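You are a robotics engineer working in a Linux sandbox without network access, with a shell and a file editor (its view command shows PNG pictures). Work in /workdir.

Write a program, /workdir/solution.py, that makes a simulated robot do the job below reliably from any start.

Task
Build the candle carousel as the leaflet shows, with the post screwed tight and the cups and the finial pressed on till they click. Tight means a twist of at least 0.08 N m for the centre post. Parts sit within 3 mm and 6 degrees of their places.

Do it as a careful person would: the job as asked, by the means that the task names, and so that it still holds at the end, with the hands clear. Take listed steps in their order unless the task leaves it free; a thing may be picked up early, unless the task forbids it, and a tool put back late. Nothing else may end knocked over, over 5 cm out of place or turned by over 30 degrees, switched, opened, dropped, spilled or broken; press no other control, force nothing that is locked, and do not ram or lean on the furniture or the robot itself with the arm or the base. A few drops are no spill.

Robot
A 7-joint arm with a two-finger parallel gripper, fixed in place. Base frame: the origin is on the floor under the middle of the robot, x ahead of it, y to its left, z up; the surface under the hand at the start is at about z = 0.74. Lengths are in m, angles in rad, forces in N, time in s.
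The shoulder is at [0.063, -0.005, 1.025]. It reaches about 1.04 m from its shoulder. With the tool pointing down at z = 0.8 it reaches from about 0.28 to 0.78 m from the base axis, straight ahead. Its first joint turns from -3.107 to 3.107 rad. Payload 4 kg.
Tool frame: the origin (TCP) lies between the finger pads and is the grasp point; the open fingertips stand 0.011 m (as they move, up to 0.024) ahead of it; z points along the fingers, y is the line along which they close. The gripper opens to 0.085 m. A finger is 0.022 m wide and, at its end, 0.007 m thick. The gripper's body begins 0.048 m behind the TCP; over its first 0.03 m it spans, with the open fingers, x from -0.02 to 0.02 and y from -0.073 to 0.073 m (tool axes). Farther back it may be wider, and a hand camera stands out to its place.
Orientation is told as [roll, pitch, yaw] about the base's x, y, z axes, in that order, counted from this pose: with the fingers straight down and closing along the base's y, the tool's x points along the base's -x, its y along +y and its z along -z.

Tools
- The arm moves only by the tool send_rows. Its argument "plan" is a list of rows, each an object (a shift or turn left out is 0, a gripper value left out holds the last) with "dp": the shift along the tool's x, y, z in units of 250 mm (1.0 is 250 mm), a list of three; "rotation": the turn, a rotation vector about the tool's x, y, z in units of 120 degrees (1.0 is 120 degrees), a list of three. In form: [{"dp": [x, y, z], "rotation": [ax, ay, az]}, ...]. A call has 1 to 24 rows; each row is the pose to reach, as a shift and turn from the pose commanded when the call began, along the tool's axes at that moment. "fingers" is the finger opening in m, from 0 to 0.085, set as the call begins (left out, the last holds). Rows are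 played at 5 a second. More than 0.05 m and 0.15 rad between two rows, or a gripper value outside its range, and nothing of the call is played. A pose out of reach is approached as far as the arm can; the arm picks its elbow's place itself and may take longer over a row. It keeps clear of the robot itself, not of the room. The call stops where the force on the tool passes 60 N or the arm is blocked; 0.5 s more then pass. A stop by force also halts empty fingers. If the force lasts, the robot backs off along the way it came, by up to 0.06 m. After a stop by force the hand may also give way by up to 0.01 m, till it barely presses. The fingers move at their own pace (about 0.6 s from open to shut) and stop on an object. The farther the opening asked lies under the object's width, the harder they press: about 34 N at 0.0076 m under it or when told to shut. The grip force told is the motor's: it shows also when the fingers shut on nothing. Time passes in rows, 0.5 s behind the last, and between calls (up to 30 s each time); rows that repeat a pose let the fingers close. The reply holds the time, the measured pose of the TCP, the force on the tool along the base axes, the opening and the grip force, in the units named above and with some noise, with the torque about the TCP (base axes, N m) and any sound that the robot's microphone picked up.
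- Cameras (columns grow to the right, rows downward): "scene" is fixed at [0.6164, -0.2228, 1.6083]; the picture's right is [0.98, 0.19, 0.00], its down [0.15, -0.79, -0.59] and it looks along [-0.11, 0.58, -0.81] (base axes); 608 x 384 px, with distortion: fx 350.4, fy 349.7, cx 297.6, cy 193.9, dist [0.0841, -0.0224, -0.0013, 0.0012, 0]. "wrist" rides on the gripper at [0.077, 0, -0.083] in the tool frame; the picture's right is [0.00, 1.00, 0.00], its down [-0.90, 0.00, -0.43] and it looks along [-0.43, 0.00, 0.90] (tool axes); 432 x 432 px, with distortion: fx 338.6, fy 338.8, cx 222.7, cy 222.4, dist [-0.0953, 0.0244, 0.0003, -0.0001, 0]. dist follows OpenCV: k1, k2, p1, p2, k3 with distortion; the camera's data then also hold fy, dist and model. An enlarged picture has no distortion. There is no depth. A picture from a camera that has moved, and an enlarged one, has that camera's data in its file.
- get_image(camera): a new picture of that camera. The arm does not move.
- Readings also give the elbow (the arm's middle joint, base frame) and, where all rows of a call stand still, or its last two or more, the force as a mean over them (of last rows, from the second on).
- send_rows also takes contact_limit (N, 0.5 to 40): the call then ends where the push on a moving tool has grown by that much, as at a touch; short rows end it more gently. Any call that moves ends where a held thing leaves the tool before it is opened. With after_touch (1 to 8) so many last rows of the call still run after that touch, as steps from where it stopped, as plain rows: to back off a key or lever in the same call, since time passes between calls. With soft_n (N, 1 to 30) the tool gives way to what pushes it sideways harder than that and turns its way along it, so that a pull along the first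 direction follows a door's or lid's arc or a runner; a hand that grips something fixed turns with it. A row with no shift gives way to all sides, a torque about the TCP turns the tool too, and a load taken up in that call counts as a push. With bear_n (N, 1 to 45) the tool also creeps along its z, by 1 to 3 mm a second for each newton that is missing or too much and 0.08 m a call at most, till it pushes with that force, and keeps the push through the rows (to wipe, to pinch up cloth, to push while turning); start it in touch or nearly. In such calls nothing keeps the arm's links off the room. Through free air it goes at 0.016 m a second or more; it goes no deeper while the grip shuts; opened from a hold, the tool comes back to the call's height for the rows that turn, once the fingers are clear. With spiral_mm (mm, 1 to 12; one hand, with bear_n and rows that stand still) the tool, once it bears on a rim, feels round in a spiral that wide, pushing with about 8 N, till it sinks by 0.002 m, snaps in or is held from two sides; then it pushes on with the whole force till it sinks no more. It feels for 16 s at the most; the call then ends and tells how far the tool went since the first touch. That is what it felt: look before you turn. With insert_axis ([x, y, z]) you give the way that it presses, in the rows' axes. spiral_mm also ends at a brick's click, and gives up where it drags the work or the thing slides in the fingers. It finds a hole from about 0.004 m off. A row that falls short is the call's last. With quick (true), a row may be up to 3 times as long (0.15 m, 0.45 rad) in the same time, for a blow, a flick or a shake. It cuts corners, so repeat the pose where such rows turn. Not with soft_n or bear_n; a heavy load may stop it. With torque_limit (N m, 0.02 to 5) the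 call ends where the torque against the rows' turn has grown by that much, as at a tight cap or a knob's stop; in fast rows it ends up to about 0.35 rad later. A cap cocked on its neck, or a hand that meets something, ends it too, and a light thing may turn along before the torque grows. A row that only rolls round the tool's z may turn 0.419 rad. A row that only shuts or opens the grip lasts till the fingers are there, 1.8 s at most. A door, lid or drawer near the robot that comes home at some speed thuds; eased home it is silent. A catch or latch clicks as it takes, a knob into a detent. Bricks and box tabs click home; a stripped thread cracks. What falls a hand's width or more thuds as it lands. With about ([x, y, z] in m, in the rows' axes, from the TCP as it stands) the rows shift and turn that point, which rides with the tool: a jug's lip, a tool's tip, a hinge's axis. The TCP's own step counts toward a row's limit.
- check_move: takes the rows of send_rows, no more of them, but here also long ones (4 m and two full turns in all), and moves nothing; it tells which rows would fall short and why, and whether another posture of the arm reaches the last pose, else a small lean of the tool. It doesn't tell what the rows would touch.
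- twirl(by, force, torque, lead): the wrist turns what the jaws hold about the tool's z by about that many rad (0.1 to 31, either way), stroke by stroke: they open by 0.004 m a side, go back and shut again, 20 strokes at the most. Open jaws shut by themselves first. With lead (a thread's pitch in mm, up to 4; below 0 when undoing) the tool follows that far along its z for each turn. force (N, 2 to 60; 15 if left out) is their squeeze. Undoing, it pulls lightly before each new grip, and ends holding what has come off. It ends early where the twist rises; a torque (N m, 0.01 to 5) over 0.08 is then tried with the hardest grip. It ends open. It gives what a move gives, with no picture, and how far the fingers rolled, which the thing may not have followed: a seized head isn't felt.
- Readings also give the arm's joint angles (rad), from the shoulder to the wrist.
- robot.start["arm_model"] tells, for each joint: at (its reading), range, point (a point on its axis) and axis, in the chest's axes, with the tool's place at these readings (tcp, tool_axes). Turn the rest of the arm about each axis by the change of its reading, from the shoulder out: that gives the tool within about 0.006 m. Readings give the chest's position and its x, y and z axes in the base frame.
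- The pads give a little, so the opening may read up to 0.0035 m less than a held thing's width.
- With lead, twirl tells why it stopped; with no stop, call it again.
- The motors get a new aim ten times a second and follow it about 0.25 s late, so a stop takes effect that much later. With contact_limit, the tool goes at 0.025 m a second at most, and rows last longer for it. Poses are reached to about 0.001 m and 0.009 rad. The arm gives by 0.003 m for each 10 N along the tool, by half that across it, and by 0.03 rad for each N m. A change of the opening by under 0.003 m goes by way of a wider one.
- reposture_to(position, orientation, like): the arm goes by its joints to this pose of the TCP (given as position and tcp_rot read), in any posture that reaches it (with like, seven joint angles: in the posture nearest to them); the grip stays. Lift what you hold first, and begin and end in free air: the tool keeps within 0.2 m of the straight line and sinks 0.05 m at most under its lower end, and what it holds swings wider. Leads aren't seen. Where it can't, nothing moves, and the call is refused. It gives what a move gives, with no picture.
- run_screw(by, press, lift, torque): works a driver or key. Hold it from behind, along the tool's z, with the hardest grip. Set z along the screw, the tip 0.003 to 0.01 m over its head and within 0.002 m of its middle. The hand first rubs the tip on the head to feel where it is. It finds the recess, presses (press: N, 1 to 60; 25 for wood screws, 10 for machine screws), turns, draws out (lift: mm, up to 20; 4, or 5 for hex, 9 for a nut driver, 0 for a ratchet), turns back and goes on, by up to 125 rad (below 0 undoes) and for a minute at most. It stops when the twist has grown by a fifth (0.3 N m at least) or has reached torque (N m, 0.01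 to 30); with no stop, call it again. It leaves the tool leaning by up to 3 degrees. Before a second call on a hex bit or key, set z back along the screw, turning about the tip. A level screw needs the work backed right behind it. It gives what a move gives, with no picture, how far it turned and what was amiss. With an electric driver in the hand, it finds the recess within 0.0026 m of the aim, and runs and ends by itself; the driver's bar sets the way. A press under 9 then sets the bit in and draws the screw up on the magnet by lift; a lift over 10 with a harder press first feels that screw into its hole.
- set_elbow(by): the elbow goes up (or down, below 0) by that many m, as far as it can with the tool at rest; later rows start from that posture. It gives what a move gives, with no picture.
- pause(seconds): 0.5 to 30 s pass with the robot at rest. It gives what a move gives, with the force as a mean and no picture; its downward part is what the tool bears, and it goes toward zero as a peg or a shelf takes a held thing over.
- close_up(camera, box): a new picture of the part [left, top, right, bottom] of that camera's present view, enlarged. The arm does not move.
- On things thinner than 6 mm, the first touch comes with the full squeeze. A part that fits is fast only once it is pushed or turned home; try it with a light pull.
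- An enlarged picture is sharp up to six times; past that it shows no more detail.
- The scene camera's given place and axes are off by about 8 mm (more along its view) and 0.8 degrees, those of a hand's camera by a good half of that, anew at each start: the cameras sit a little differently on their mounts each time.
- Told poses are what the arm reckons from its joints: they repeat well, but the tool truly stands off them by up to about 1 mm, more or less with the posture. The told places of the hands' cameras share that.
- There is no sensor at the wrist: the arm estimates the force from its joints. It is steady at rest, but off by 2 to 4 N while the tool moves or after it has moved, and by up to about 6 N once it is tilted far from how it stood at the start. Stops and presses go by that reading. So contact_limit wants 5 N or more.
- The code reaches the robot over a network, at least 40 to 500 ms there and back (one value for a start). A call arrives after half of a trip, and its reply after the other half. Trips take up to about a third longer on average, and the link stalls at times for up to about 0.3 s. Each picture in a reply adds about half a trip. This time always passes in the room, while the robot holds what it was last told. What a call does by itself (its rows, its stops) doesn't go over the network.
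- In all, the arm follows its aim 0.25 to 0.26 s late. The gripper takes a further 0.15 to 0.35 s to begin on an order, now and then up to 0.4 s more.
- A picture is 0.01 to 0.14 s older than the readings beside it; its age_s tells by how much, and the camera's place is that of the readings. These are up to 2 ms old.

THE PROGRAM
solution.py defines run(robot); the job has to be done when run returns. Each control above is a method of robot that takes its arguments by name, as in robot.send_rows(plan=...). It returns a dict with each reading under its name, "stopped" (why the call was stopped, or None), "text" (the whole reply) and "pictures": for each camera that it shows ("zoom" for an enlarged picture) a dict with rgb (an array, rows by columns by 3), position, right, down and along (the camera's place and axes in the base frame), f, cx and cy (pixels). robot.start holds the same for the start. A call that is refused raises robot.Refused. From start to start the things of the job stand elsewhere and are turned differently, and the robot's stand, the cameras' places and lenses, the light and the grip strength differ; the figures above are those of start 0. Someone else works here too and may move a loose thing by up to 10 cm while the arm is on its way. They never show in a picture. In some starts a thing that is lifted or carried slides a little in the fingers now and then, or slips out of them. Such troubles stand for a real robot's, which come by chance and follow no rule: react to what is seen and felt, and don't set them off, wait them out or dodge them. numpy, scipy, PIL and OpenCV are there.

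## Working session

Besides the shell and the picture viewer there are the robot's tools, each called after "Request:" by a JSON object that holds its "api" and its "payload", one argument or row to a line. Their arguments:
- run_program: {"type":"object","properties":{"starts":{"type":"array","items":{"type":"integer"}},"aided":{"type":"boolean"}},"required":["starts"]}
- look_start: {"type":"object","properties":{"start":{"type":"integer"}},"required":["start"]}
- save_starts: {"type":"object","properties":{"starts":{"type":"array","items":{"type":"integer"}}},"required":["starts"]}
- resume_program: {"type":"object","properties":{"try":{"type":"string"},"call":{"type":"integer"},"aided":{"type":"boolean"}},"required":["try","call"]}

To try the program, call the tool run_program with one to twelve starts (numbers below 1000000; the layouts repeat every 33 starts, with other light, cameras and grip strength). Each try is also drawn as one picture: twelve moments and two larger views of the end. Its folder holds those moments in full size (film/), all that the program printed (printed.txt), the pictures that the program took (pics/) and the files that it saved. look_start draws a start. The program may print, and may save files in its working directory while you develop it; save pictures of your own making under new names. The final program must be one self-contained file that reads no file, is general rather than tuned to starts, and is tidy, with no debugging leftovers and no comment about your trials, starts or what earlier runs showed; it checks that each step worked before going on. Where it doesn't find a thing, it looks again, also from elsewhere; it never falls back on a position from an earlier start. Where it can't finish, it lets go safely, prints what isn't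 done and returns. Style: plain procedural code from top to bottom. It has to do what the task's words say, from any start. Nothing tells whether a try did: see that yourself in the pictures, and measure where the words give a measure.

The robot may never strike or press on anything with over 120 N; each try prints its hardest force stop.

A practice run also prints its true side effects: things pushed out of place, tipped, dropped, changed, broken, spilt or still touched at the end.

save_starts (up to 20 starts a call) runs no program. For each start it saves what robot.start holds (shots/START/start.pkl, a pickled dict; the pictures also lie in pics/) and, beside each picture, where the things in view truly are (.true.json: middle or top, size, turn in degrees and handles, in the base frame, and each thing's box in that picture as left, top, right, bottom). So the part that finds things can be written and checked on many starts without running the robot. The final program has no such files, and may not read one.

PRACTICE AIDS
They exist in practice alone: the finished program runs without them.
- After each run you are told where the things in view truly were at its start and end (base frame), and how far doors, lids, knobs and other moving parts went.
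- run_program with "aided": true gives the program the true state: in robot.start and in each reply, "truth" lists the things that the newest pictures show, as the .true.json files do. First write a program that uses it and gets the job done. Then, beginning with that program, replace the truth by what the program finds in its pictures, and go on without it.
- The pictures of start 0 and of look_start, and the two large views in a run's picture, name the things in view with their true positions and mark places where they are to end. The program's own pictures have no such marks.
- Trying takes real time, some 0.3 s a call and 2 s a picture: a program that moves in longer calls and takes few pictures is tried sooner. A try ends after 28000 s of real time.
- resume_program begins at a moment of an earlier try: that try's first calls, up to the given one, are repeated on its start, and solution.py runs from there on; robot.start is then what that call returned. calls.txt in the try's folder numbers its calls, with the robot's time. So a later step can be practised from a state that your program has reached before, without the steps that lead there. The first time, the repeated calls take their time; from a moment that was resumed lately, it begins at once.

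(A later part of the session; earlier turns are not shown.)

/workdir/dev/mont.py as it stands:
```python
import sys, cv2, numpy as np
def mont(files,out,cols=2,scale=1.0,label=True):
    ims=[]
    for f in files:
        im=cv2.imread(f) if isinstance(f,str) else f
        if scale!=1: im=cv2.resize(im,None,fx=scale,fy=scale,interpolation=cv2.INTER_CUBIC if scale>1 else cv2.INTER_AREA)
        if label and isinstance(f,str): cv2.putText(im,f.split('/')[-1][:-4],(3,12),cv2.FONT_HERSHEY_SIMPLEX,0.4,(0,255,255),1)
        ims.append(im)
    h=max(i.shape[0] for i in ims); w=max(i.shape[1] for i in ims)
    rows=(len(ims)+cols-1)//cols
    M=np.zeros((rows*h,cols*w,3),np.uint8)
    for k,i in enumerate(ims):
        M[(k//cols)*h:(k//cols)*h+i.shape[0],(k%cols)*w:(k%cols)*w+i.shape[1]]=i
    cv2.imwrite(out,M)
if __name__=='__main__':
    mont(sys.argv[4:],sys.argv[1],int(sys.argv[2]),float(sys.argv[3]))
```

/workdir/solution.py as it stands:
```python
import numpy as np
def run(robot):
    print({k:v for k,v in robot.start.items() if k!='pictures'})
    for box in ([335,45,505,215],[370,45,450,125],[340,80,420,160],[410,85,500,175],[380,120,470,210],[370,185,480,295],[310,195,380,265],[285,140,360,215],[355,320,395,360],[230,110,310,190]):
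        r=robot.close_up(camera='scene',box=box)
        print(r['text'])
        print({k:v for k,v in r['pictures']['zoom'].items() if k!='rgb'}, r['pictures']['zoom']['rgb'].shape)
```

View /workdir/tmp/a.png

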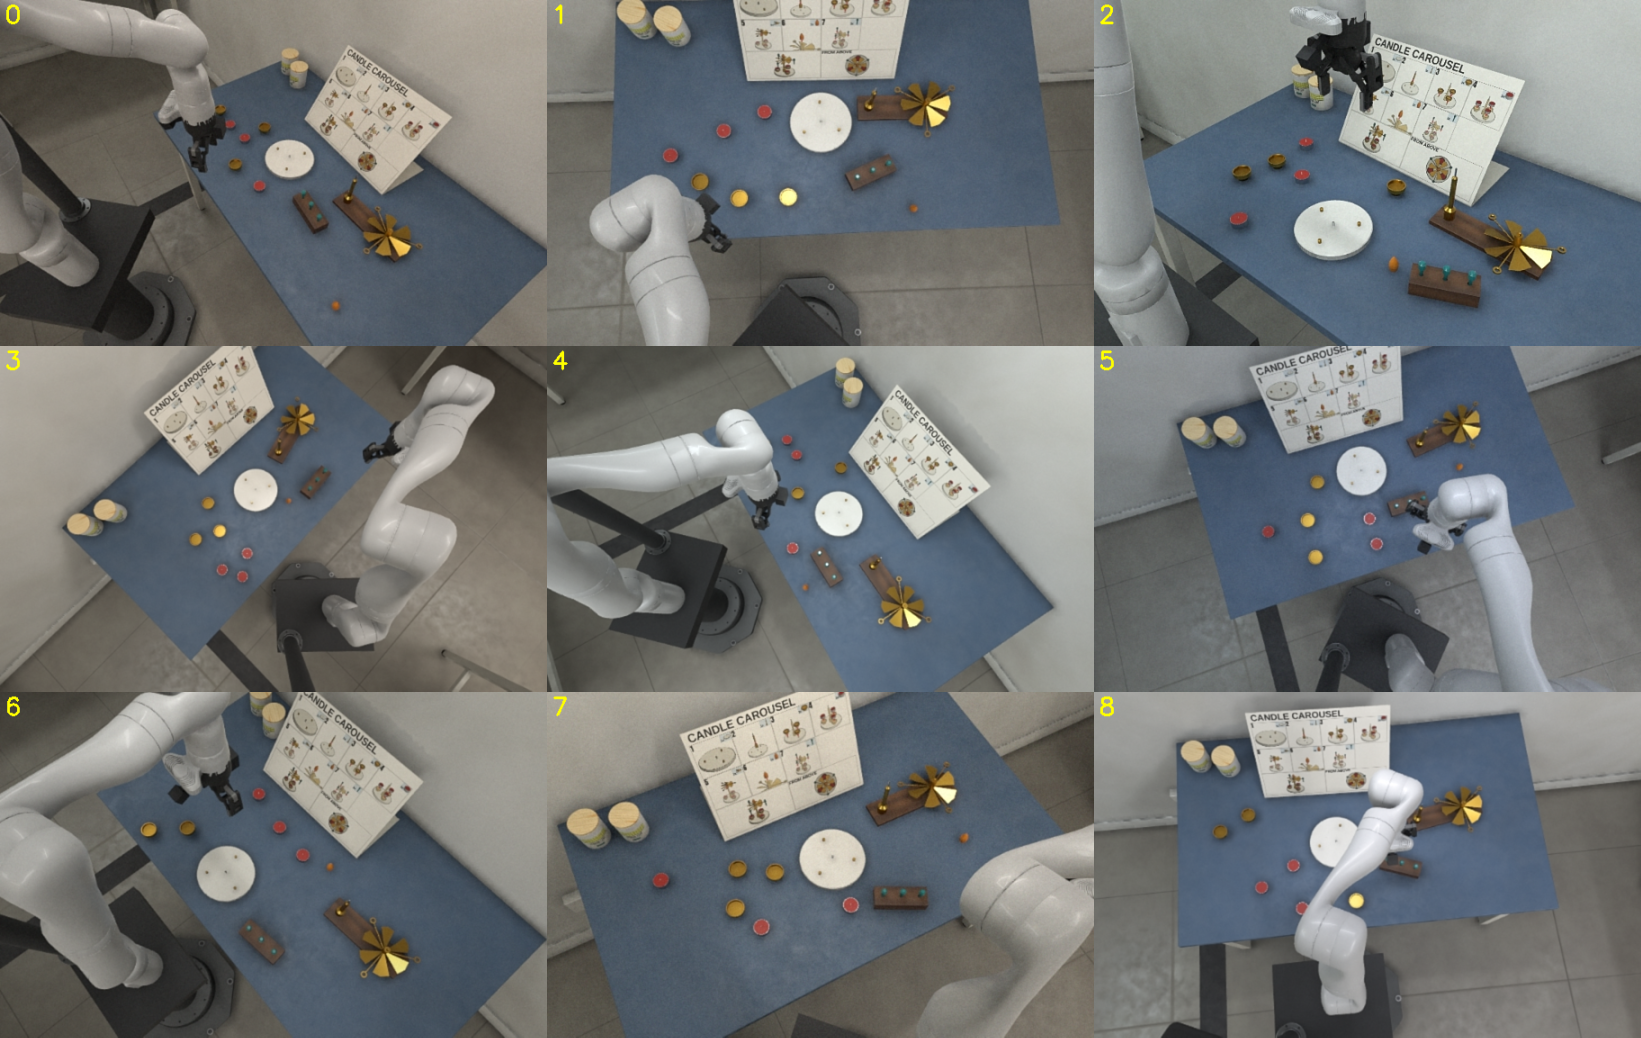

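View /workdir/tmp/b.png

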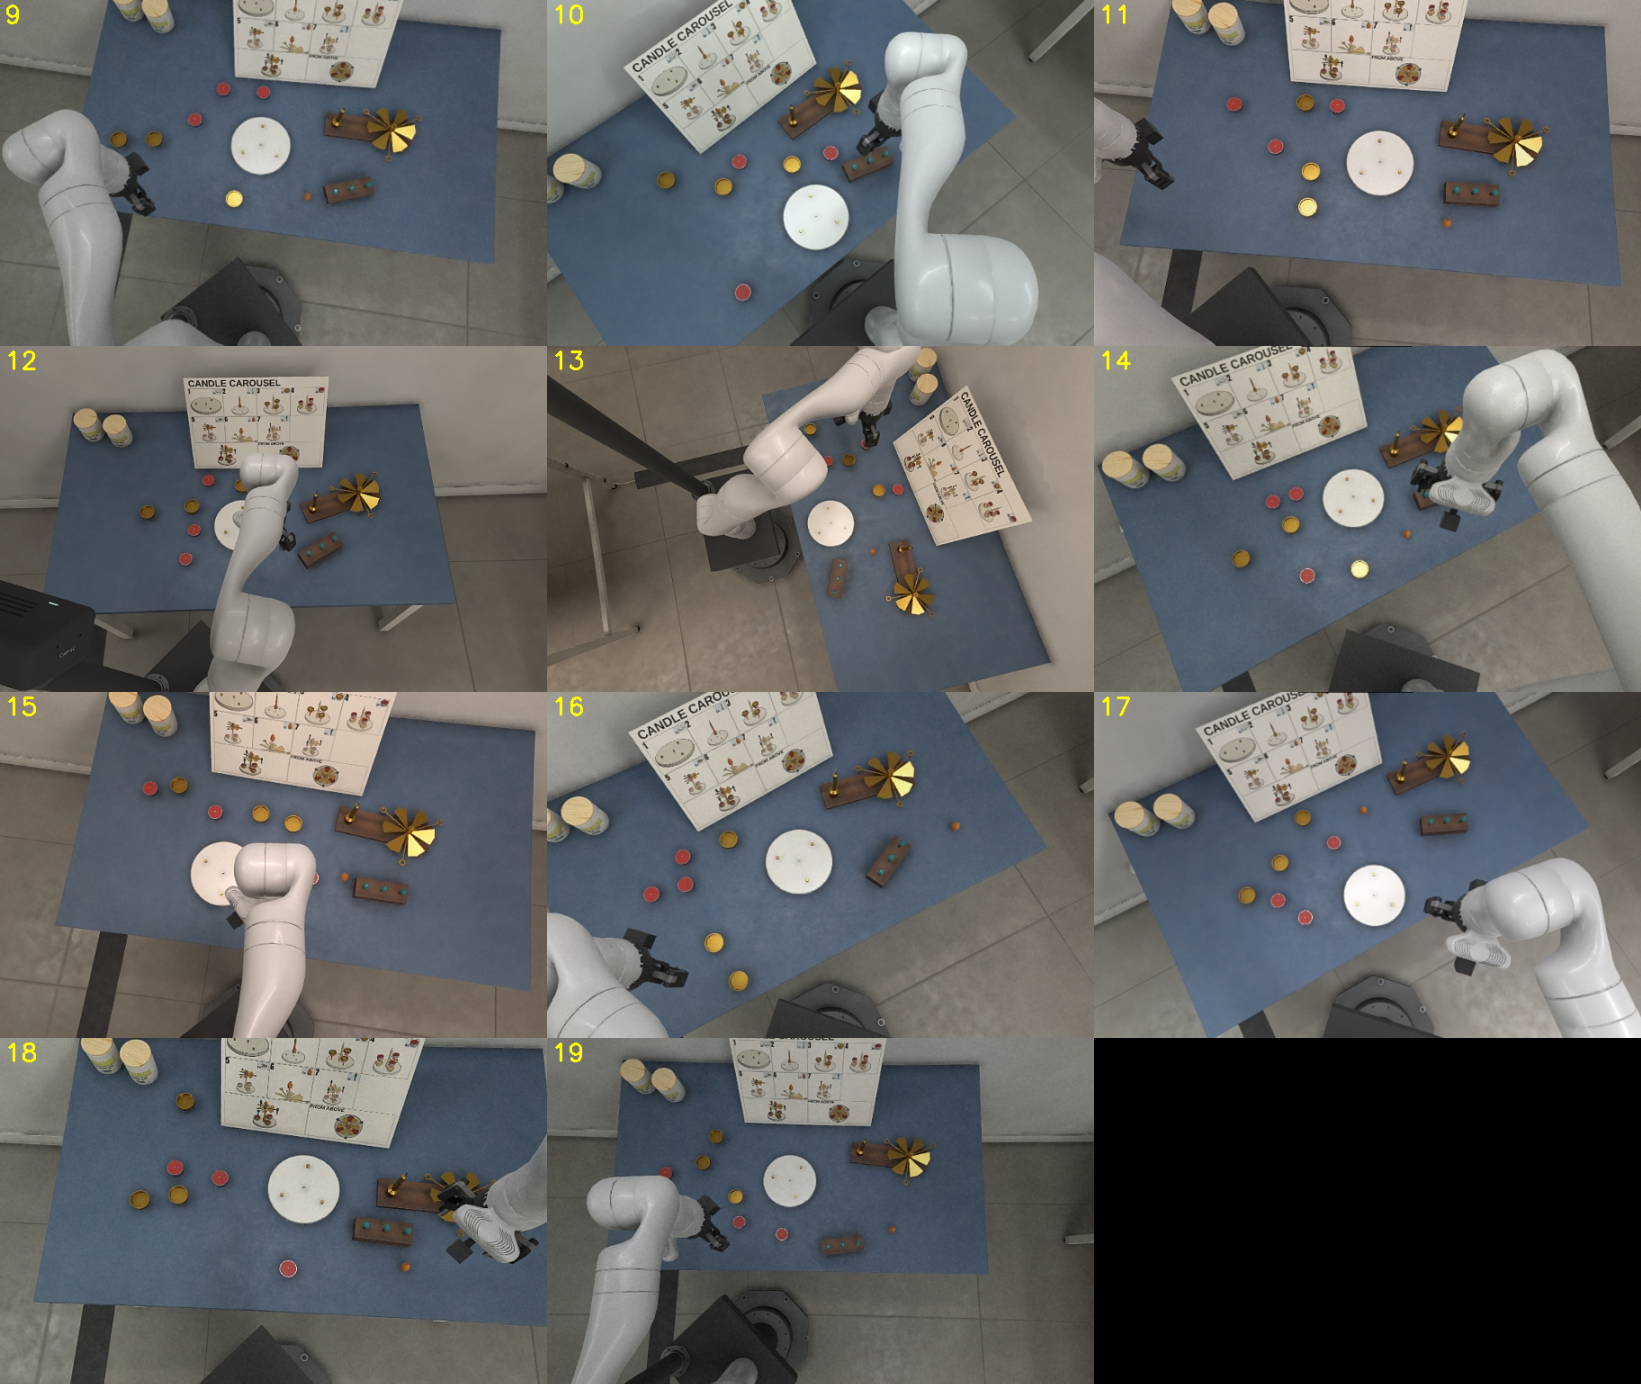

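```bash
cd /workdir; cat > dev/tab.py <<'E'
import pickle, json, numpy as np
for s in range(20):
    d=pickle.load(open(f'shots/{s}/start.pkl','rb'))
    t=json.load(open(f'shots/{s}/pics/000_scene.true.json'))['things']
    for x in json.load(open(f'shots/{s}/pics/000_wrist.true.json'))['things']:
        if not any(y['centre']==x['centre'] for y in t): t.append(x)
    g={}
    for x in t: g.setdefault(x['name'].split()[-1],[]).append(x)
    def r(x): return round(float(np.hypot(x['centre'][0]-.06,x['centre'][1])),2)
    def a(x): return int(np.degrees(np.arctan2(x['centre'][1],x['centre'][0]-.06)))
    print(s,' '.join(f"{k}:"+','.join(f"{r(x)}@{a(x)}" for x in v) for k,v in g.items() if k not in('block','board','lid','candle')))
    small=[x for x in t if x['name'].split()[-1] in('cup','tealight','finial')]
    P=np.array([x['centre'][:2] for x in small]);D=np.linalg.norm(P[:,None]-P,axis=2)+np.eye(len(P))
    c=lambda k:np.array(g[k][0]['centre'][:2])
    print('    mind',D.min().round(3),'tofoot',np.linalg.norm(P-c('foot'),axis=1).min().round(3),'post-fan',np.linalg.norm(c('post')-c('fan')).round(4),'yaws',g['post'][0]['yaw'],g['fan'][0]['yaw'],g['foot'][0]['yaw'],'tilts',[x['tilt'] for x in t if x['tilt']], d['joint angles'])
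    for k in ('leaflet','board'):
        if k in g: print('      ',{a:b for a,b in g[k][0].items() if a!='box'})
E
python3 dev/tab.py
```

```text
0 foot:0.71@43 tealight:0.67@66,0.55@39,0.65@59 fan:0.85@15 drop:0.66@29,0.67@25,0.68@21 cup:0.54@52,0.71@73,0.73@57 post:0.8@26 finial:0.7@1
    mind 0.089 tofoot 0.162 post-fan 0.1559 yaws -43.0 -43.0 -63.0 tilts [2] [0.494, 0.311, -0.253, 1.669, 0.084, 1.175, 2.374]
1 foot:0.67@41 tealight:0.71@54,0.7@77,0.69@64 fan:0.76@19 drop:0.51@31,0.54@27,0.57@23 cup:0.59@75,0.46@52,0.5@67 post:0.72@31 finial:0.5@11
    mind 0.111 tofoot 0.16 post-fan 0.156 yaws -46.0 -46.0 -44.0 tilts [2] [1.269, 0.356, -0.04, 1.578, 0.017, 1.206, 1.829]
2 foot:0.39@-9 tealight:0.29@23,0.61@19,0.48@13 fan:0.68@-36 drop:0.47@-38,0.52@-40,0.56@-42 cup:0.51@23,0.45@31,0.58@-10 post:0.62@-24 finial:0.44@-31 leaflet:0.74@-5
    mind 0.091 tofoot 0.165 post-fan 0.1562 yaws -92.0 -92.0 99.0 tilts [2] [0.171, 0.258, 0.531, 1.492, -0.131, 1.428, -2.777]
       {'name': 'leaflet', 'centre': [0.8, -0.066, 0.873], 'size': [0.42, 0.193, 0.265], 'yaw': -93.0, 'tilt': 0, 'foot_top_z': [0.74, 1.005]}
       {'name': 'peg board', 'centre': [0.62, -0.346, 0.76], 'size': [0.25, 0.07, 0.041], 'yaw': -92.0, 'tilt': 0, 'foot_top_z': [0.74, 0.781]}
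3 foot:0.54@31 tealight:0.38@56,0.44@70,0.36@70 fan:0.74@7 drop:0.45@9,0.48@5,0.51@1 cup:0.62@49,0.58@62,0.52@55 post:0.64@17 finial:0.44@20
    mind 0.081 tofoot 0.137 post-fan 0.1556 yaws -32.0 -32.0 -47.0 tilts [2] [0.229, 0.503, 0.75, 1.419, -0.342, 1.353, -2.609]
       {'name': 'peg board', 'centre': [0.749, 0.139, 0.76], 'size': [0.25, 0.07, 0.041], 'yaw': -32.0, 'tilt': 0, 'foot_top_z': [0.74, 0.781]}
4 foot:0.64@41 tealight:0.43@36,0.67@66,0.71@72 fan:0.75@11 drop:0.51@29,0.53@25,0.54@20 cup:0.75@53,0.56@56 post:0.68@22 finial:0.45@18
    mind 0.078 tofoot 0.168 post-fan 0.156 yaws -43.0 -43.0 -135.0 tilts [2] [0.714, 0.269, -0.073, 1.559, 0.019, 1.314, 2.353]
5 foot:0.6@38 tealight:0.57@75,0.34@38,0.43@39 fan:0.77@9 drop:0.46@27,0.47@22,0.49@17 cup:0.61@53,0.4@70,0.51@62 post:0.69@20 finial:0.64@7
    mind 0.088 tofoot 0.156 post-fan 0.1556 yaws -39.0 -39.0 -38.0 tilts [2] [-0.307, 0.372, -0.838, 1.758, 0.3, 1.145, 2.52]
       {'name': 'peg board', 'centre': [0.777, 0.181, 0.76], 'size': [0.25, 0.07, 0.041], 'yaw': -39.0, 'tilt': 0, 'foot_top_z': [0.74, 0.781]}
6 foot:0.34@11 tealight:0.55@-3,0.56@8,0.61@19 fan:0.64@-37 drop:0.3@-21,0.32@-28,0.35@-34 cup:0.67@37,0.42@37,0.41@53 post:0.56@-24 finial:0.59@-11 leaflet:0.76@5
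    mind 0.089 tofoot 0.188 post-fan 0.156 yaws -85.0 -85.0 50.0 tilts [2] [0.066, 0.227, -0.258, 1.468, 0.056, 1.454, 2.815]
       {'name': 'leaflet', 'centre': [0.813, 0.066, 0.873], 'size': [0.42, 0.193, 0.265], 'yaw': -88.0, 'tilt': 0, 'foot_top_z': [0.74, 1.005]}
7 foot:0.56@27 tealight:0.45@54,0.72@65,0.42@24 fan:0.77@3 drop:0.44@13,0.45@8,0.45@2 cup:0.56@43,0.53@57,0.62@51 post:0.7@14 finial:0.66@-4
    mind 0.081 tofoot 0.137 post-fan 0.1559 yaws -46.0 -46.0 -48.0 tilts [2] [-0.019, 0.51, 0.649, 1.436, -0.312, 1.299, -2.454]
8 foot:0.48@-1 tealight:0.43@17,0.29@22,0.42@33 fan:0.7@-39 drop:0.43@-24,0.43@-30,0.44@-36 cup:0.28@-13,0.65@23,0.65@33 post:0.6@-28 finial:0.59@-19
    mind 0.105 tofoot 0.159 post-fan 0.1555 yaws -80.0 -80.0 -109.0 tilts [2] [-0.031, 0.239, 0.463, 1.571, -0.108, 1.358, -2.637]
       {'name': 'peg board', 'centre': [0.601, -0.383, 0.76], 'size': [0.25, 0.07, 0.041], 'yaw': -80.0, 'tilt': 0, 'foot_top_z': [0.74, 0.781]}
9 foot:0.55@51 tealight:0.71@50,0.73@60,0.65@68 fan:0.69@19 drop:0.46@24,0.49@20,0.53@17 cup:0.64@79,0.4@61,0.69@87 post:0.66@31 finial:0.43@32
    mind 0.1 tofoot 0.161 post-fan 0.1549 yaws -45.0 -45.0 -43.0 tilts [2] [1.477, 0.353, 0.0, 1.477, 0.002, 1.311, 1.665]
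10 foot:0.32@-6 tealight:0.36@38,0.46@-22,0.56@3 fan:0.62@-29 drop:0.4@-28,0.41@-34,0.43@-40 cup:0.67@18,0.47@-8,0.54@11 post:0.58@-14 finial:0.57@-44
    mind 0.079 tofoot 0.153 post-fan 0.1559 yaws -91.0 -91.0 7.0 tilts [2] [-0.264, 0.281, 0.461, 1.705, -0.134, 1.187, -2.384]
       {'name': 'peg board', 'centre': [0.616, -0.244, 0.76], 'size': [0.25, 0.07, 0.041], 'yaw': -91.0, 'tilt': 0, 'foot_top_z': [0.74, 0.781]}
11 foot:0.56@21 tealight:0.53@50,0.66@36,0.66@60 fan:0.8@1 drop:0.6@2,0.63@0,0.67@-3 cup:0.47@39,0.65@43,0.38@37 post:0.72@11 finial:0.54@-1
    mind 0.083 tofoot 0.177 post-fan 0.1559 yaws -50.0 -50.0 -40.0 tilts [2] [1.271, 0.424, -0.044, 1.524, 0.019, 1.192, 1.824]
12 foot:0.51@40 tealight:0.67@50,0.43@62,0.51@57 fan:0.72@9 drop:0.46@14,0.5@11,0.54@9 cup:0.59@56,0.65@41,0.62@69 post:0.61@19
    mind 0.079 tofoot 0.135 post-fan 0.1559 yaws -27.0 -27.0 -48.0 tilts [2] [-0.037, 0.298, -0.658, 1.653, 0.19, 1.255, 2.482]
       {'name': 'peg board', 'centre': [0.724, 0.164, 0.76], 'size': [0.25, 0.07, 0.041], 'yaw': -27.0, 'tilt': 0, 'foot_top_z': [0.74, 0.781]}
13 foot:0.33@-12 tealight:0.4@23,0.59@-1,0.56@19 fan:0.64@-37 drop:0.38@-36,0.39@-43,0.41@-49 cup:0.52@0,0.45@41,0.47@17 post:0.58@-23 finial:0.49@-25 leaflet:0.74@-2
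    mind 0.069 tofoot 0.184 post-fan 0.1562 yaws -94.0 -94.0 -4.0 tilts [2] [-0.183, 0.6, -0.831, 1.417, 0.445, 1.318, 2.471]
       {'name': 'leaflet', 'centre': [0.802, -0.032, 0.873], 'size': [0.42, 0.193, 0.265], 'yaw': -86.0, 'tilt': 0, 'foot_top_z': [0.74, 1.005]}
14 foot:0.54@34 tealight:0.63@54,0.41@60,0.62@48 fan:0.71@8 drop:0.51@13,0.53@8,0.55@4 cup:0.34@41,0.57@70,0.55@54 post:0.65@20 finial:0.41@19
    mind 0.067 tofoot 0.161 post-fan 0.1557 yaws -49.0 -49.0 -54.0 tilts [2] [-0.55, 0.452, -1.243, 1.454, 0.426, 1.536, 2.468]
       {'name': 'peg board', 'centre': [0.732, 0.162, 0.76], 'size': [0.25, 0.07, 0.041], 'yaw': -49.0, 'tilt': 0, 'foot_top_z': [0.74, 0.781]}
15 foot:0.53@65 tealight:0.51@40,0.7@64,0.81@75 fan:0.71@21 drop:0.53@25,0.55@20,0.57@16 cup:0.65@46,0.68@54,0.79@70 post:0.69@34 finial:0.54@30
    mind 0.08 tofoot 0.169 post-fan 0.1562 yaws -51.0 -51.0 -101.0 tilts [2] [0.869, 0.321, -0.026, 1.667, 0.01, 1.154, 2.241]
       {'name': 'peg board', 'centre': [0.692, 0.318, 0.76], 'size': [0.25, 0.07, 0.041], 'yaw': -51.0, 'tilt': 0, 'foot_top_z': [0.74, 0.781]}
16 foot:0.52@32 tealight:0.61@60,0.65@67,0.67@57 fan:0.73@9 drop:0.48@8,0.52@6,0.56@4 cup:0.44@65,0.64@46,0.34@69 post:0.7@21 finial:0.67@-6
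    mind 0.074 tofoot 0.19 post-fan 0.1558 yaws -55.0 -55.0 131.0 tilts [2] [1.299, 0.325, 0.005, 1.478, -0.002, 1.339, 1.847]
17 foot:0.46@24 tealight:0.47@49,0.63@32,0.55@53 fan:0.87@5 drop:0.66@8,0.67@4,0.69@0 cup:0.73@37,0.63@47,0.61@58 post:0.8@15 finial:0.71@23
    mind 0.085 tofoot 0.189 post-fan 0.156 yaws -48.0 -48.0 46.0 tilts [2] [-0.874, 0.52, -1.494, 1.55, 0.52, 1.552, 2.524]
18 foot:0.55@44 tealight:0.6@64,0.35@49,0.66@72 fan:0.63@9 drop:0.47@27,0.48@21,0.5@16 cup:0.63@82,0.59@74,0.82@66 post:0.58@23 finial:0.44@11
    mind 0.071 tofoot 0.198 post-fan 0.1562 yaws -49.0 -49.0 -54.0 tilts [2] [-0.429, 0.579, -1.114, 1.351, 0.515, 1.517, 2.501]
       {'name': 'peg board', 'centre': [0.657, 0.163, 0.76], 'size': [0.25, 0.07, 0.041], 'yaw': -49.0, 'tilt': 0, 'foot_top_z': [0.74, 0.781]}
19 foot:0.61@32 tealight:0.46@48,0.67@68,0.44@30 fan:0.84@7 drop:0.46@11,0.49@7,0.52@3 cup:0.75@53,0.54@49,0.67@58 post:0.78@17 finial:0.64@-1
    mind 0.082 tofoot 0.177 post-fan 0.1562 yaws -52.0 -52.0 155.0 tilts [2] [0.805, 0.257, -0.049, 1.454, 0.012, 1.429, 2.29]
```

```bash
cd /workdir; cat > dev/lib0.py <<'E'
import numpy as np, cv2, pickle, time
from scipy.spatial.transform import Rotation as Rot
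R0=np.diag([-1.,1.,-1.])
S={}
def Rz(a): return Rot.from_rotvec([0,0,a]).as_matrix()
def Ry(a): return Rot.from_rotvec([0,a,0]).as_matrix()
def hand(head,tilt=0.):
    # head: azimuth of the tool's x (camera side); tilt>0: fingers point toward the camera side
    return Rz(head+np.pi)@R0@Ry(tilt)
def note(r,tag=None):
    S['r']=r; S['p']=np.array(r['position']); S['R']=Rot.from_euler('xyz',r['tcp_rot']).as_matrix()@R0
    if tag: print('##',tag,'|',' | '.join(l for l in r['text'].split('\n') if not l.startswith(('chest','elbow'))),'| stopped:',r['stopped'])
    return r
def init(robot):
    S['robot']=robot; note(robot.start); S['cp']=S['p'].copy(); S['cR']=S['R'].copy(); S['n']=0
def rows_to(p,R,step=0.045,astep=0.14,p0=None,Ra=None):
    p0=S['cp'] if p0 is None else p0; Ra=S['cR'] if Ra is None else Ra
    rv=Rot.from_matrix(Ra.T@R).as_rotvec()
    n=int(max(1,np.ceil(np.linalg.norm(p-p0)/step),np.ceil(np.linalg.norm(rv)/astep)))
    return [(p0+(p-p0)*k/n,Ra@Rot.from_rotvec(rv*k/n).as_matrix()) for k in range(1,n+1)]
def play(poses,tag=None,**kw):
    for i in range(0,len(poses),24):
        ch=poses[i:i+24]
        plan=[{'dp':(S['cR'].T@(p-S['cp'])/0.25).tolist(),'rotation':(Rot.from_matrix(S['cR'].T@R).as_rotvec()/np.radians(120)).tolist()} for p,R in ch]
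        r=note(S['robot'].send_rows(plan=plan,**kw),tag)
        S['cp'],S['cR']=ch[-1]
        e=S['p']-S['cp']; er=Rot.from_matrix(S['R']@S['cR'].T).as_rotvec()
        if tag: print('     err mm',(e*1e3).round(2),'rad',er.round(4))
        if r['stopped'] or 'bear_n' in kw or 'soft_n' in kw or np.linalg.norm(e)>0.01:
            S['cp'],S['cR']=S['p'].copy(),S['R'].copy(); break
    return r
def go(p,R=None,tag=None,step=0.045,hold=0,**kw):
    R=S['cR'] if R is None else R
    ps=rows_to(np.array(p,float),R,step)
    return play(ps+[ps[-1]]*hold,tag,**kw)
def trim(p,R,n=2,tag=None):
    for i in range(n):
        go(S['cp']+np.array(p)-S['p'],R@S['R'].T@S['cR'],hold=1)
        if tag: print('  trim',tag,((S['p']-p)*1e3).round(2),Rot.from_matrix(S['R']@R.T).as_rotvec().round(4))
def grip(w,tag=None): return play([(S['cp'],S['cR'])],tag,fingers=w)
def azim(p): return np.arctan2(p[1],p[0]-0.06)
def swing(p,head,tilt=0.,tag=None,**kw):
    # turn the way that keeps joint 7 in range
    p=np.array(p,float); R=S['cR']; y=R[:,1]
    h0=np.arctan2(y[1],y[0])+np.pi/2
    t0=np.arctan2(R[2,0],-R[2,2])
    q7=S['r']['joint angles'][6]
    w=lambda a:(a+np.pi)%(2*np.pi)-np.pi
    rel0=q7+w(h0-azim(S['cp'])-q7); rel1=w(head-azim(p))
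    dh=rel1-rel0+azim(p)-azim(S['cp'])
    n=int(max(1,np.ceil(np.linalg.norm(p-S['cp'])/0.045),np.ceil(np.hypot(dh,tilt-t0)/0.14)))
    return play([(S['cp']+(p-S['cp'])*k/n,hand(h0+dh*k/n,t0+(tilt-t0)*k/n)) for k in range(1,n+1)],tag,**kw)
def truth(name,r=None): return [np.array(t['centre']) for t in (r or S['robot'].start)['truth'] if name in t['name']]
def proj(c,P):
    d=np.array(P)-c['position']; x=d@c['right']/(d@c['along']); y=d@c['down']/(d@c['along'])
    k=c.get('dist',np.zeros(5)); r2=x*x+y*y; s=1+k[0]*r2+k[1]*r2*r2
    return np.array([c['cx']+c['f']*x*s,c['cy']+c['f']*y*s]),d@c['along']
def wcam():
    c=dict(S['robot'].start['pictures']['wrist']) if 'wrist' in S['robot'].start['pictures'] else dict(f=338.6,cx=222.7,cy=222.4,dist=np.array([-0.0953,0.0244,0,0,0]))
    R=S['R']; c.update(position=S['p']+R@[0.077,0,-0.083],right=R@[0,1,0],down=R@[-0.903,0,-0.43],along=R@[-0.43,0,0.903]); return c
def keep(r,k,name):
    d=dict(r['pictures'][k]); d['tp']=S['p']; d['tR']=S['R']; d['truth']=r.get('truth'); d['width']=S['r']['width']
    pickle.dump(d,open(f"{S['n']:03d}_{name}.pkl",'wb')); S['n']+=1; return d
def zoom(P,rad,name='z'):
    c=wcam(); uv,z=proj(c,P); h=c['f']*rad/z
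    box=[max(0,uv[0]-h),max(0,uv[1]-h),min(432,uv[0]+h),min(432,uv[1]+h)]
    try: return keep(S['robot'].close_up(camera='wrist',box=[int(b) for b in box]),'zoom',name)
    except S['robot'].Refused as e: print('refused',e,box)
def szoom(P,rad,name='s',c=None):
    c=c or S.get('sc') or S['robot'].start['pictures']['scene']; uv,z=proj(c,P); h=c['f']*rad/z
    box=[max(0,uv[0]-h),max(0,uv[1]-h),min(608,uv[0]+h),min(384,uv[1]+h)]
    return keep(S['robot'].close_up(camera='scene',box=[int(b) for b in box]),'zoom',name)
def snap(name='w'): return keep(S['robot'].get_image(camera='wrist'),'wrist',name)
def view(P,head,tilt,dist,v=-0.25,tag=None):
    R=hand(head,tilt); d=np.array([-0.43,0,0.903])+v*np.array([-0.903,0,-0.43]); d/=np.linalg.norm(d)
    return swing(np.array(P)-R@(np.array([0.077,0,-0.083])+d*dist),head,tilt,tag)
E
cat > dev/e1.py <<'E'
def run(robot):
    import os; print(os.getcwd(), os.listdir('.'))
    init(robot)
    foot=truth('foot')[0]; post=truth('post')[0]; fan=truth('fan')[0]; drop=truth('hanging')[1]; fin=truth('finial')[0]; cup=truth('cup')[2]; tea=truth('tealight')[0]
    r=go(S['p']+[0,0,0.05],tag='up'); print(r.keys(), r['pictures'].keys())
    view(foot,azim(foot),0.3,0.35,tag='foot'); snap(); zoom(foot,0.1); zoom(foot,0.03)
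    view(fan,azim(fan),0.6,0.3,tag='fan'); snap(); zoom(fan,0.11); zoom(fan,0.03)
    go(S['cp']+[0,0,0.05])
    h=azim(post)+2.8
    view(post,h,0.,0.35,tag='post'); snap()
    view(post,h,-0.5,0.3,v=0,tag='post'); snap(); zoom(post,0.08); zoom(post+[0,0,0.05],0.03); zoom(post-[0,0,0.05],0.03)
    view(fan,h,-0.5,0.3,v=0,tag='fan'); snap(); zoom(fan,0.1); zoom(fan,0.03)
    view(foot,h,-0.5,0.3,v=0,tag='foot'); snap(); zoom(foot,0.1); zoom(foot,0.03)
    view(drop,h,-0.3,0.25,v=0,tag='drop'); snap(); zoom(drop,0.08); zoom(drop+[0,0,0.015],0.025)
    view(fin,h,-0.3,0.25,v=0,tag='fin'); snap(); zoom(fin,0.025)
    view(cup,azim(cup)+2.8,-0.5,0.25,v=0,tag='cup'); snap(); zoom(cup,0.03)
E
cat dev/lib0.py dev/e1.py > solution.py
```

```text
(no output)
```

Request:
{"api": "run_program", "payload": {
  "starts": [3],
  "aided": true
}}

```text
start 3: the program ran to its end; ended at 44 s after 36 calls; force stops 0; side effects: none; picture: runs/003_start3/film.png
truly, at the start (base frame, m): carousel foot middle [0.518, 0.283, 0.754], turned -47.0 degrees; tealight middle [0.268, 0.32, 0.749], turned 135.0 degrees; tealight middle [0.21, 0.415, 0.749], turned 52.0 degrees; tealight middle [0.182, 0.339, 0.749], turned -32.0 degrees; carousel fan middle [0.792, 0.095, 0.783], turned -32.0 degrees; hanging drop middle [0.506, 0.076, 0.777], turned -41.0 degrees; hanging drop middle [0.539, 0.046, 0.777], turned -41.0 degrees; hanging drop middle [0.573, 0.015, 0.778], turned -41.0 degrees; brass cup middle [0.467, 0.469, 0.752], turned -92.0 degrees; brass cup middle [0.327, 0.515, 0.752], turned 27.0 degrees; brass cup middle [0.356, 0.424, 0.752], turned -23.0 degrees; centre post middle [0.668, 0.189, 0.822], turned -32.0 degrees; flame finial middle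 [0.47, 0.155, 0.758], turned 161.0 degrees; drop block middle [0.539, 0.046, 0.757], turned -41.0 degrees; peg board middle [0.749, 0.139, 0.76], turned -32.0 degrees
truly, at the end (base frame, m): carousel foot middle [0.518, 0.283, 0.754], turned -47.0 degrees; tealight middle [0.268, 0.32, 0.749], turned 135.0 degrees; tealight middle [0.21, 0.415, 0.749], turned 52.0 degrees; carousel fan middle [0.792, 0.095, 0.783], turned -32.0 degrees; hanging drop middle [0.506, 0.076, 0.777], turned -41.0 degrees; hanging drop middle [0.539, 0.046, 0.777], turned -41.0 degrees; hanging drop middle [0.573, 0.015, 0.778], turned -41.0 degrees; brass cup middle [0.467, 0.469, 0.752], turned -92.0 degrees; brass cup middle [0.327, 0.515, 0.752], turned 27.0 degrees; brass cup middle [0.356, 0.424, 0.752], turned -23.0 degrees; centre post middle [0.668, 0.189, 0.822], turned -32.0 degrees; flame finial middle [0.47, 0.155, 0.758], turned 161.0 degrees; drop block middle [0.539, 0.046, 0.757], turned -41.0 degrees
z of: [4.887, -1.047] | stopped: None
     err mm [ -5.05 -32.09 -26.36] rad [ 0.0877  0.1616 -0.8777]
## post | clock: 23.2 | position: [0.5314, 0.1937, 0.9626] | tcp_rot: [-0.005, -0.506, -0.031] | ft_force: [-1.4, -1.9, 0.3] | wrist_torque: [0.26, -0.2, -0.08] | width: 0.0851 | grasp_force: 0.1 | joint angles: [0.297, 0.337, -0.332, 1.904, 0.731, 0.62, 1.977] | joints allow a turn about the tool's z of: [6.283, -1.222] | stopped: None
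     err mm [-1.03 -0.75  0.66] rad [-0.0046 -0.0058  0.0068]
## fan | clock: 27.5 | position: [0.6557, 0.1009, 0.9245] | tcp_rot: [-0.005, -0.505, -0.033] | ft_force: [-1.8, -2.3, 2.4] | wrist_torque: [0.26, -0.06, 0.16] | width: 0.0851 | grasp_force: 0.0 | joint angles: [-0.002, 0.559, -0.354, 1.696, 0.702, 0.522, 2.304] | joints allow a turn about the tool's z of: [6.283, -1.047] | stopped: None
     err mm [-0.73  0.45  1.56] rad [-0.0046 -0.0048  0.0048]
## foot | clock: 32.1 | position: [0.3822, 0.2867, 0.8945] | tcp_rot: [-0.005, -0.503, -0.035] | ft_force: [-1.9, -1.0, 2.2] | wrist_torque: [0.05, -0.07, -0.11] | width: 0.0851 | grasp_force: 0.1 | joint angles: [0.887, 0.38, -0.188, 2.122, 0.972, 0.637, 1.251] | joints allow a turn about the tool's z of: [6.283, -1.92] | stopped: None
     err mm [-0.23 -1.75  0.56] rad [-0.0045 -0.0028  0.0028]
## drop | clock: 36.6 | position: [0.4683, 0.0474, 0.9054] | tcp_rot: [0.0, -0.304, -0.04] | ft_force: [-0.2, -1.2, 2.6] | wrist_torque: [0.17, 0.14, -0.14] | width: 0.0851 | grasp_force: 0.1 | joint angles: [-0.18, 0.288, -0.412, 2.129, 0.407, 0.483, 2.566] | joints allow a turn about the tool's z of: [6.283, -1.222] | stopped: None
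     err mm [ 0.54 -1.47  1.07] rad [-0.0002 -0.004   0.0002]
## fin | clock: 39.5 | position: [0.3988, 0.1567, 0.8865] | tcp_rot: [-0.003, -0.305, -0.04] | ft_force: [-1.6, -1.7, 3.0] | wrist_torque: [0.35, -0.11, 0.0] | width: 0.0851 | grasp_force: 0.0 | joint angles: [0.304, 0.272, -0.33, 2.234, 0.623, 0.482, 1.957] | joints allow a turn about the tool's z of: [6.283, -1.745] | stopped: None
     err mm [ 0.04 -1.17  1.17] rad [-0.0031 -0.0049 -0.0007]
## cup | clock: 43.3 | position: [0.2793, 0.3664, 0.8633] | tcp_rot: [-0.003, -0.503, 0.62] | ft_force: [-2.1, -0.8, 2.0] | wrist_torque: [-0.05, -0.13, -0.24] | width: 0.0851 | grasp_force: 0.0 | joint angles: [1.084, 0.391, -0.19, 2.29, 1.452, 0.363, 1.15] | joints allow a turn about the tool's z of: [5.061, -1.92] | stopped: None
     err mm [ 0.77 -2.32  0.67] rad [-0.0004 -0.004  -0.0012]
```

```bash
cd /workdir; cat runs/002_start3/printed.txt; ls runs/002_start3 runs/002_start3/pics | tr '\n' ' '
```

```text
cat: runs/002_start3/printed.txt: No such file or directory
ls: cannot access 'runs/002_start3': No such file or directory
ls: cannot access 'runs/002_start3/pics': No such file or directory
```

```bash
cd /workdir; head -c 3500 runs/003_start3/printed.txt; ls runs/003_start3 runs/003_start3/pics | tr '\n' ' '; python3 dev/mont.py tmp/a.png 4 1.0 $(ls runs/003_start3/pics/*zoom.png)
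```

```text
/workdir/runs/003_start3 ['.link', 'solution.py', 'printed.txt', 'pics']
## up | clock: 1.1 | position: [0.5299, -0.1109, 1.0632] | tcp_rot: [-0.002, -0.002, -0.002] | ft_force: [0.4, -1.1, 1.1] | wrist_torque: [0.29, 0.17, -0.06] | width: 0.0851 | grasp_force: 0.0 | joint angles: [0.222, 0.471, 0.763, 1.293, -0.321, 1.496, -2.635] | joints allow a turn about the tool's z of: [0.873, -6.283] | stopped: None
     err mm [ 0.1 -0.2  0.8] rad [-0.002 -0.002 -0.   ]
dict_keys(['stopped', 'text', 'clock', 'position', 'tcp_rot', 'ft_force', 'wrist_torque', 'width', 'grasp_force', 'joint angles', 'elbow', "joints allow a turn about the tool's z of", 'chest position', 'chest axes', 'truth', 'pictures']) dict_keys([])
## foot | clock: 6.7 | position: [0.4556, 0.1997, 1.0072] | tcp_rot: [0.003, 0.267, -2.999] | ft_force: [-0.6, -2.8, 2.9] | wrist_torque: [0.26, 0.05, -0.03] | width: 0.0851 | grasp_force: 0.1 | joint angles: [0.536, 0.195, -0.002, 1.806, 0.136, 0.897, -0.468] | joints allow a turn about the tool's z of: [2.793, -4.538] | stopped: None
     err mm [-0.06 -0.23  0.1 ] rad [-0.0028 -0.0007 -0.0009]
## foot | clock: 8.1 | position: [0.4464, 0.239, 1.0002] | tcp_rot: [0.005, 0.299, -2.586] | ft_force: [-1.6, -1.4, 2.2] | wrist_torque: [0.21, -0.13, -0.13] | width: 0.0851 | grasp_force: 0.1 | joint angles: [0.468, 0.201, -0.105, 1.836, 0.04, 0.808, -0.037] | joints allow a turn about the tool's z of: [4.189, -4.189] | stopped: None
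     err mm [0.   0.24 0.02] rad [-0.0046 -0.0017  0.0006]
## fan | clock: 12.6 | position: [0.6596, 0.0785, 0.9477] | tcp_rot: [0.002, 0.602, -3.007] | ft_force: [-1.1, -3.0, 2.3] | wrist_torque: [0.29, -0.07, 0.02] | width: 0.0851 | grasp_force: 0.1 | joint angles: [0.148, 0.457, 0.031, 1.799, -0.063, 0.283, 0.065] | joints allow a turn about the tool's z of: [4.014, -4.014] | stopped: None
     err mm [0.15 0.7  0.43] rad [-0.0014 -0.0022  0.0044]
## post | clock: 20.0 | position: [0.6706, 0.1566, 1.0557] | tcp_rot: [0.003, 0.178, -0.92] | ft_force: [-1.7, -0.4, 1.8] | wrist_torque: [-0.01, -0.16, -0.09] | width: 0.0851 | grasp_force: 0.1 | joint angles: [0.15, 1.061, -0.433, 0.108, 0.229, 2.051, 1.943] | out of reach, approached as far as the arm can: row 16 (row 16: joint 6 at its end (1 is at the shoulder); short by 0.004 m and 0.07 rad) | joints allow a turn about the tool's z of: [4.887, -1.047] | stopped: None
     err mm [ -5.05 -32.09 -26.36] rad [ 0.0877  0.1616 -0.8777]
## post | clock: 23.2 | position: [0.5314, 0.1937, 0.9626] | tcp_rot: [-0.005, -0.506, -0.031] | ft_force: [-1.4, -1.9, 0.3] | wrist_torque: [0.26, -0.2, -0.08] | width: 0.0851 | grasp_force: 0.1 | joint angles: [0.297, 0.337, -0.332, 1.904, 0.731, 0.62, 1.977] | joints allow a turn about the tool's z of: [6.283, -1.222] | stopped: None
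     err mm [-1.03 -0.75  0.66] rad [-0.0046 -0.0058  0.0068]
## fan | clock: 27.5 | position: [0.6557, 0.1009, 0.9245] | tcp_rot: [-0.005, -0.505, -0.033] | ft_force: [-1.8, -2.3, 2.4] | wrist_torque: [0.26, -0.06, 0.16] | width: 0.0851 | grasp_force: 0.0 | joint angles: [-0.002, 0.559, -0.354, 1.696, 0.702, 0.522, 2.304] | joints allow a turn about the tool's z of: [6.283, -1.047] | stopped: None
     err mm [-0.73  0.45  1.56] rad [-0.0046 -0.0048  0.0048]
## foot | clock: 32.1 | position: [0.3822, 0.2867, 0.8945] | tcp_rot: [-0.005, -0.503, -0.035] | ft_force: [-1.9, -1.0, 2.2] | wrist_torque: [0.05, -0.07, -0.11] | width: 0.0851 | grasp_force: 0.1 | joint angles: [0.887, 0.38, -0.188, 2.122, 0runs/003_start3: 000_w.pkl 001_z.pkl 002_z.pkl 003_w.pkl 004_z.pkl 005_z.pkl 006_w.pkl 007_w.pkl 008_z.pkl 009_z.pkl 010_z.pkl 011_w.pkl 012_z.pkl 013_z.pkl 014_w.pkl 015_z.pkl 016_z.pkl 017_w.pkl 018_z.pkl 019_z.pkl 020_w.pkl 021_z.pkl 022_w.pkl 023_z.pkl calls.txt film film.png pics printed.txt solution.py  runs/003_start3/pics: 000_scene.json 000_scene.png 000_wrist.json 000_wrist.png 005_wrist.json 005_wrist.png 006_zoom.json 006_zoom.png 007_zoom.json 007_zoom.png 010_wrist.json 010_wrist.png 011_zoom.json 011_zoom.png 012_zoom.json 012_zoom.png 016_wrist.json 016_wrist.png 018_wrist.json 018_wrist.png 019_zoom.json 019_zoom.png 020_zoom.json 020_zoom.png 021_zoom.json 021_zoom.png 024_wrist.json 024_wrist.png 025_zoom.json 025_zoom.png 026_zoom.json 026_zoom.png 028_wrist.json 028_wrist.png 029_zoom.json 029_zoom.png 031_zoom.json 031_zoom.png 033_wrist.json 033_wrist.png 034_zoom.json 034_zoom.png 035_zoom.json 035_zoom.png 038_wrist.json 038_wrist.png 039_zoom.json 039_zoom.png 042_wrist.json 042_wrist.png 043_zoom.json 043_zoom.png 
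```

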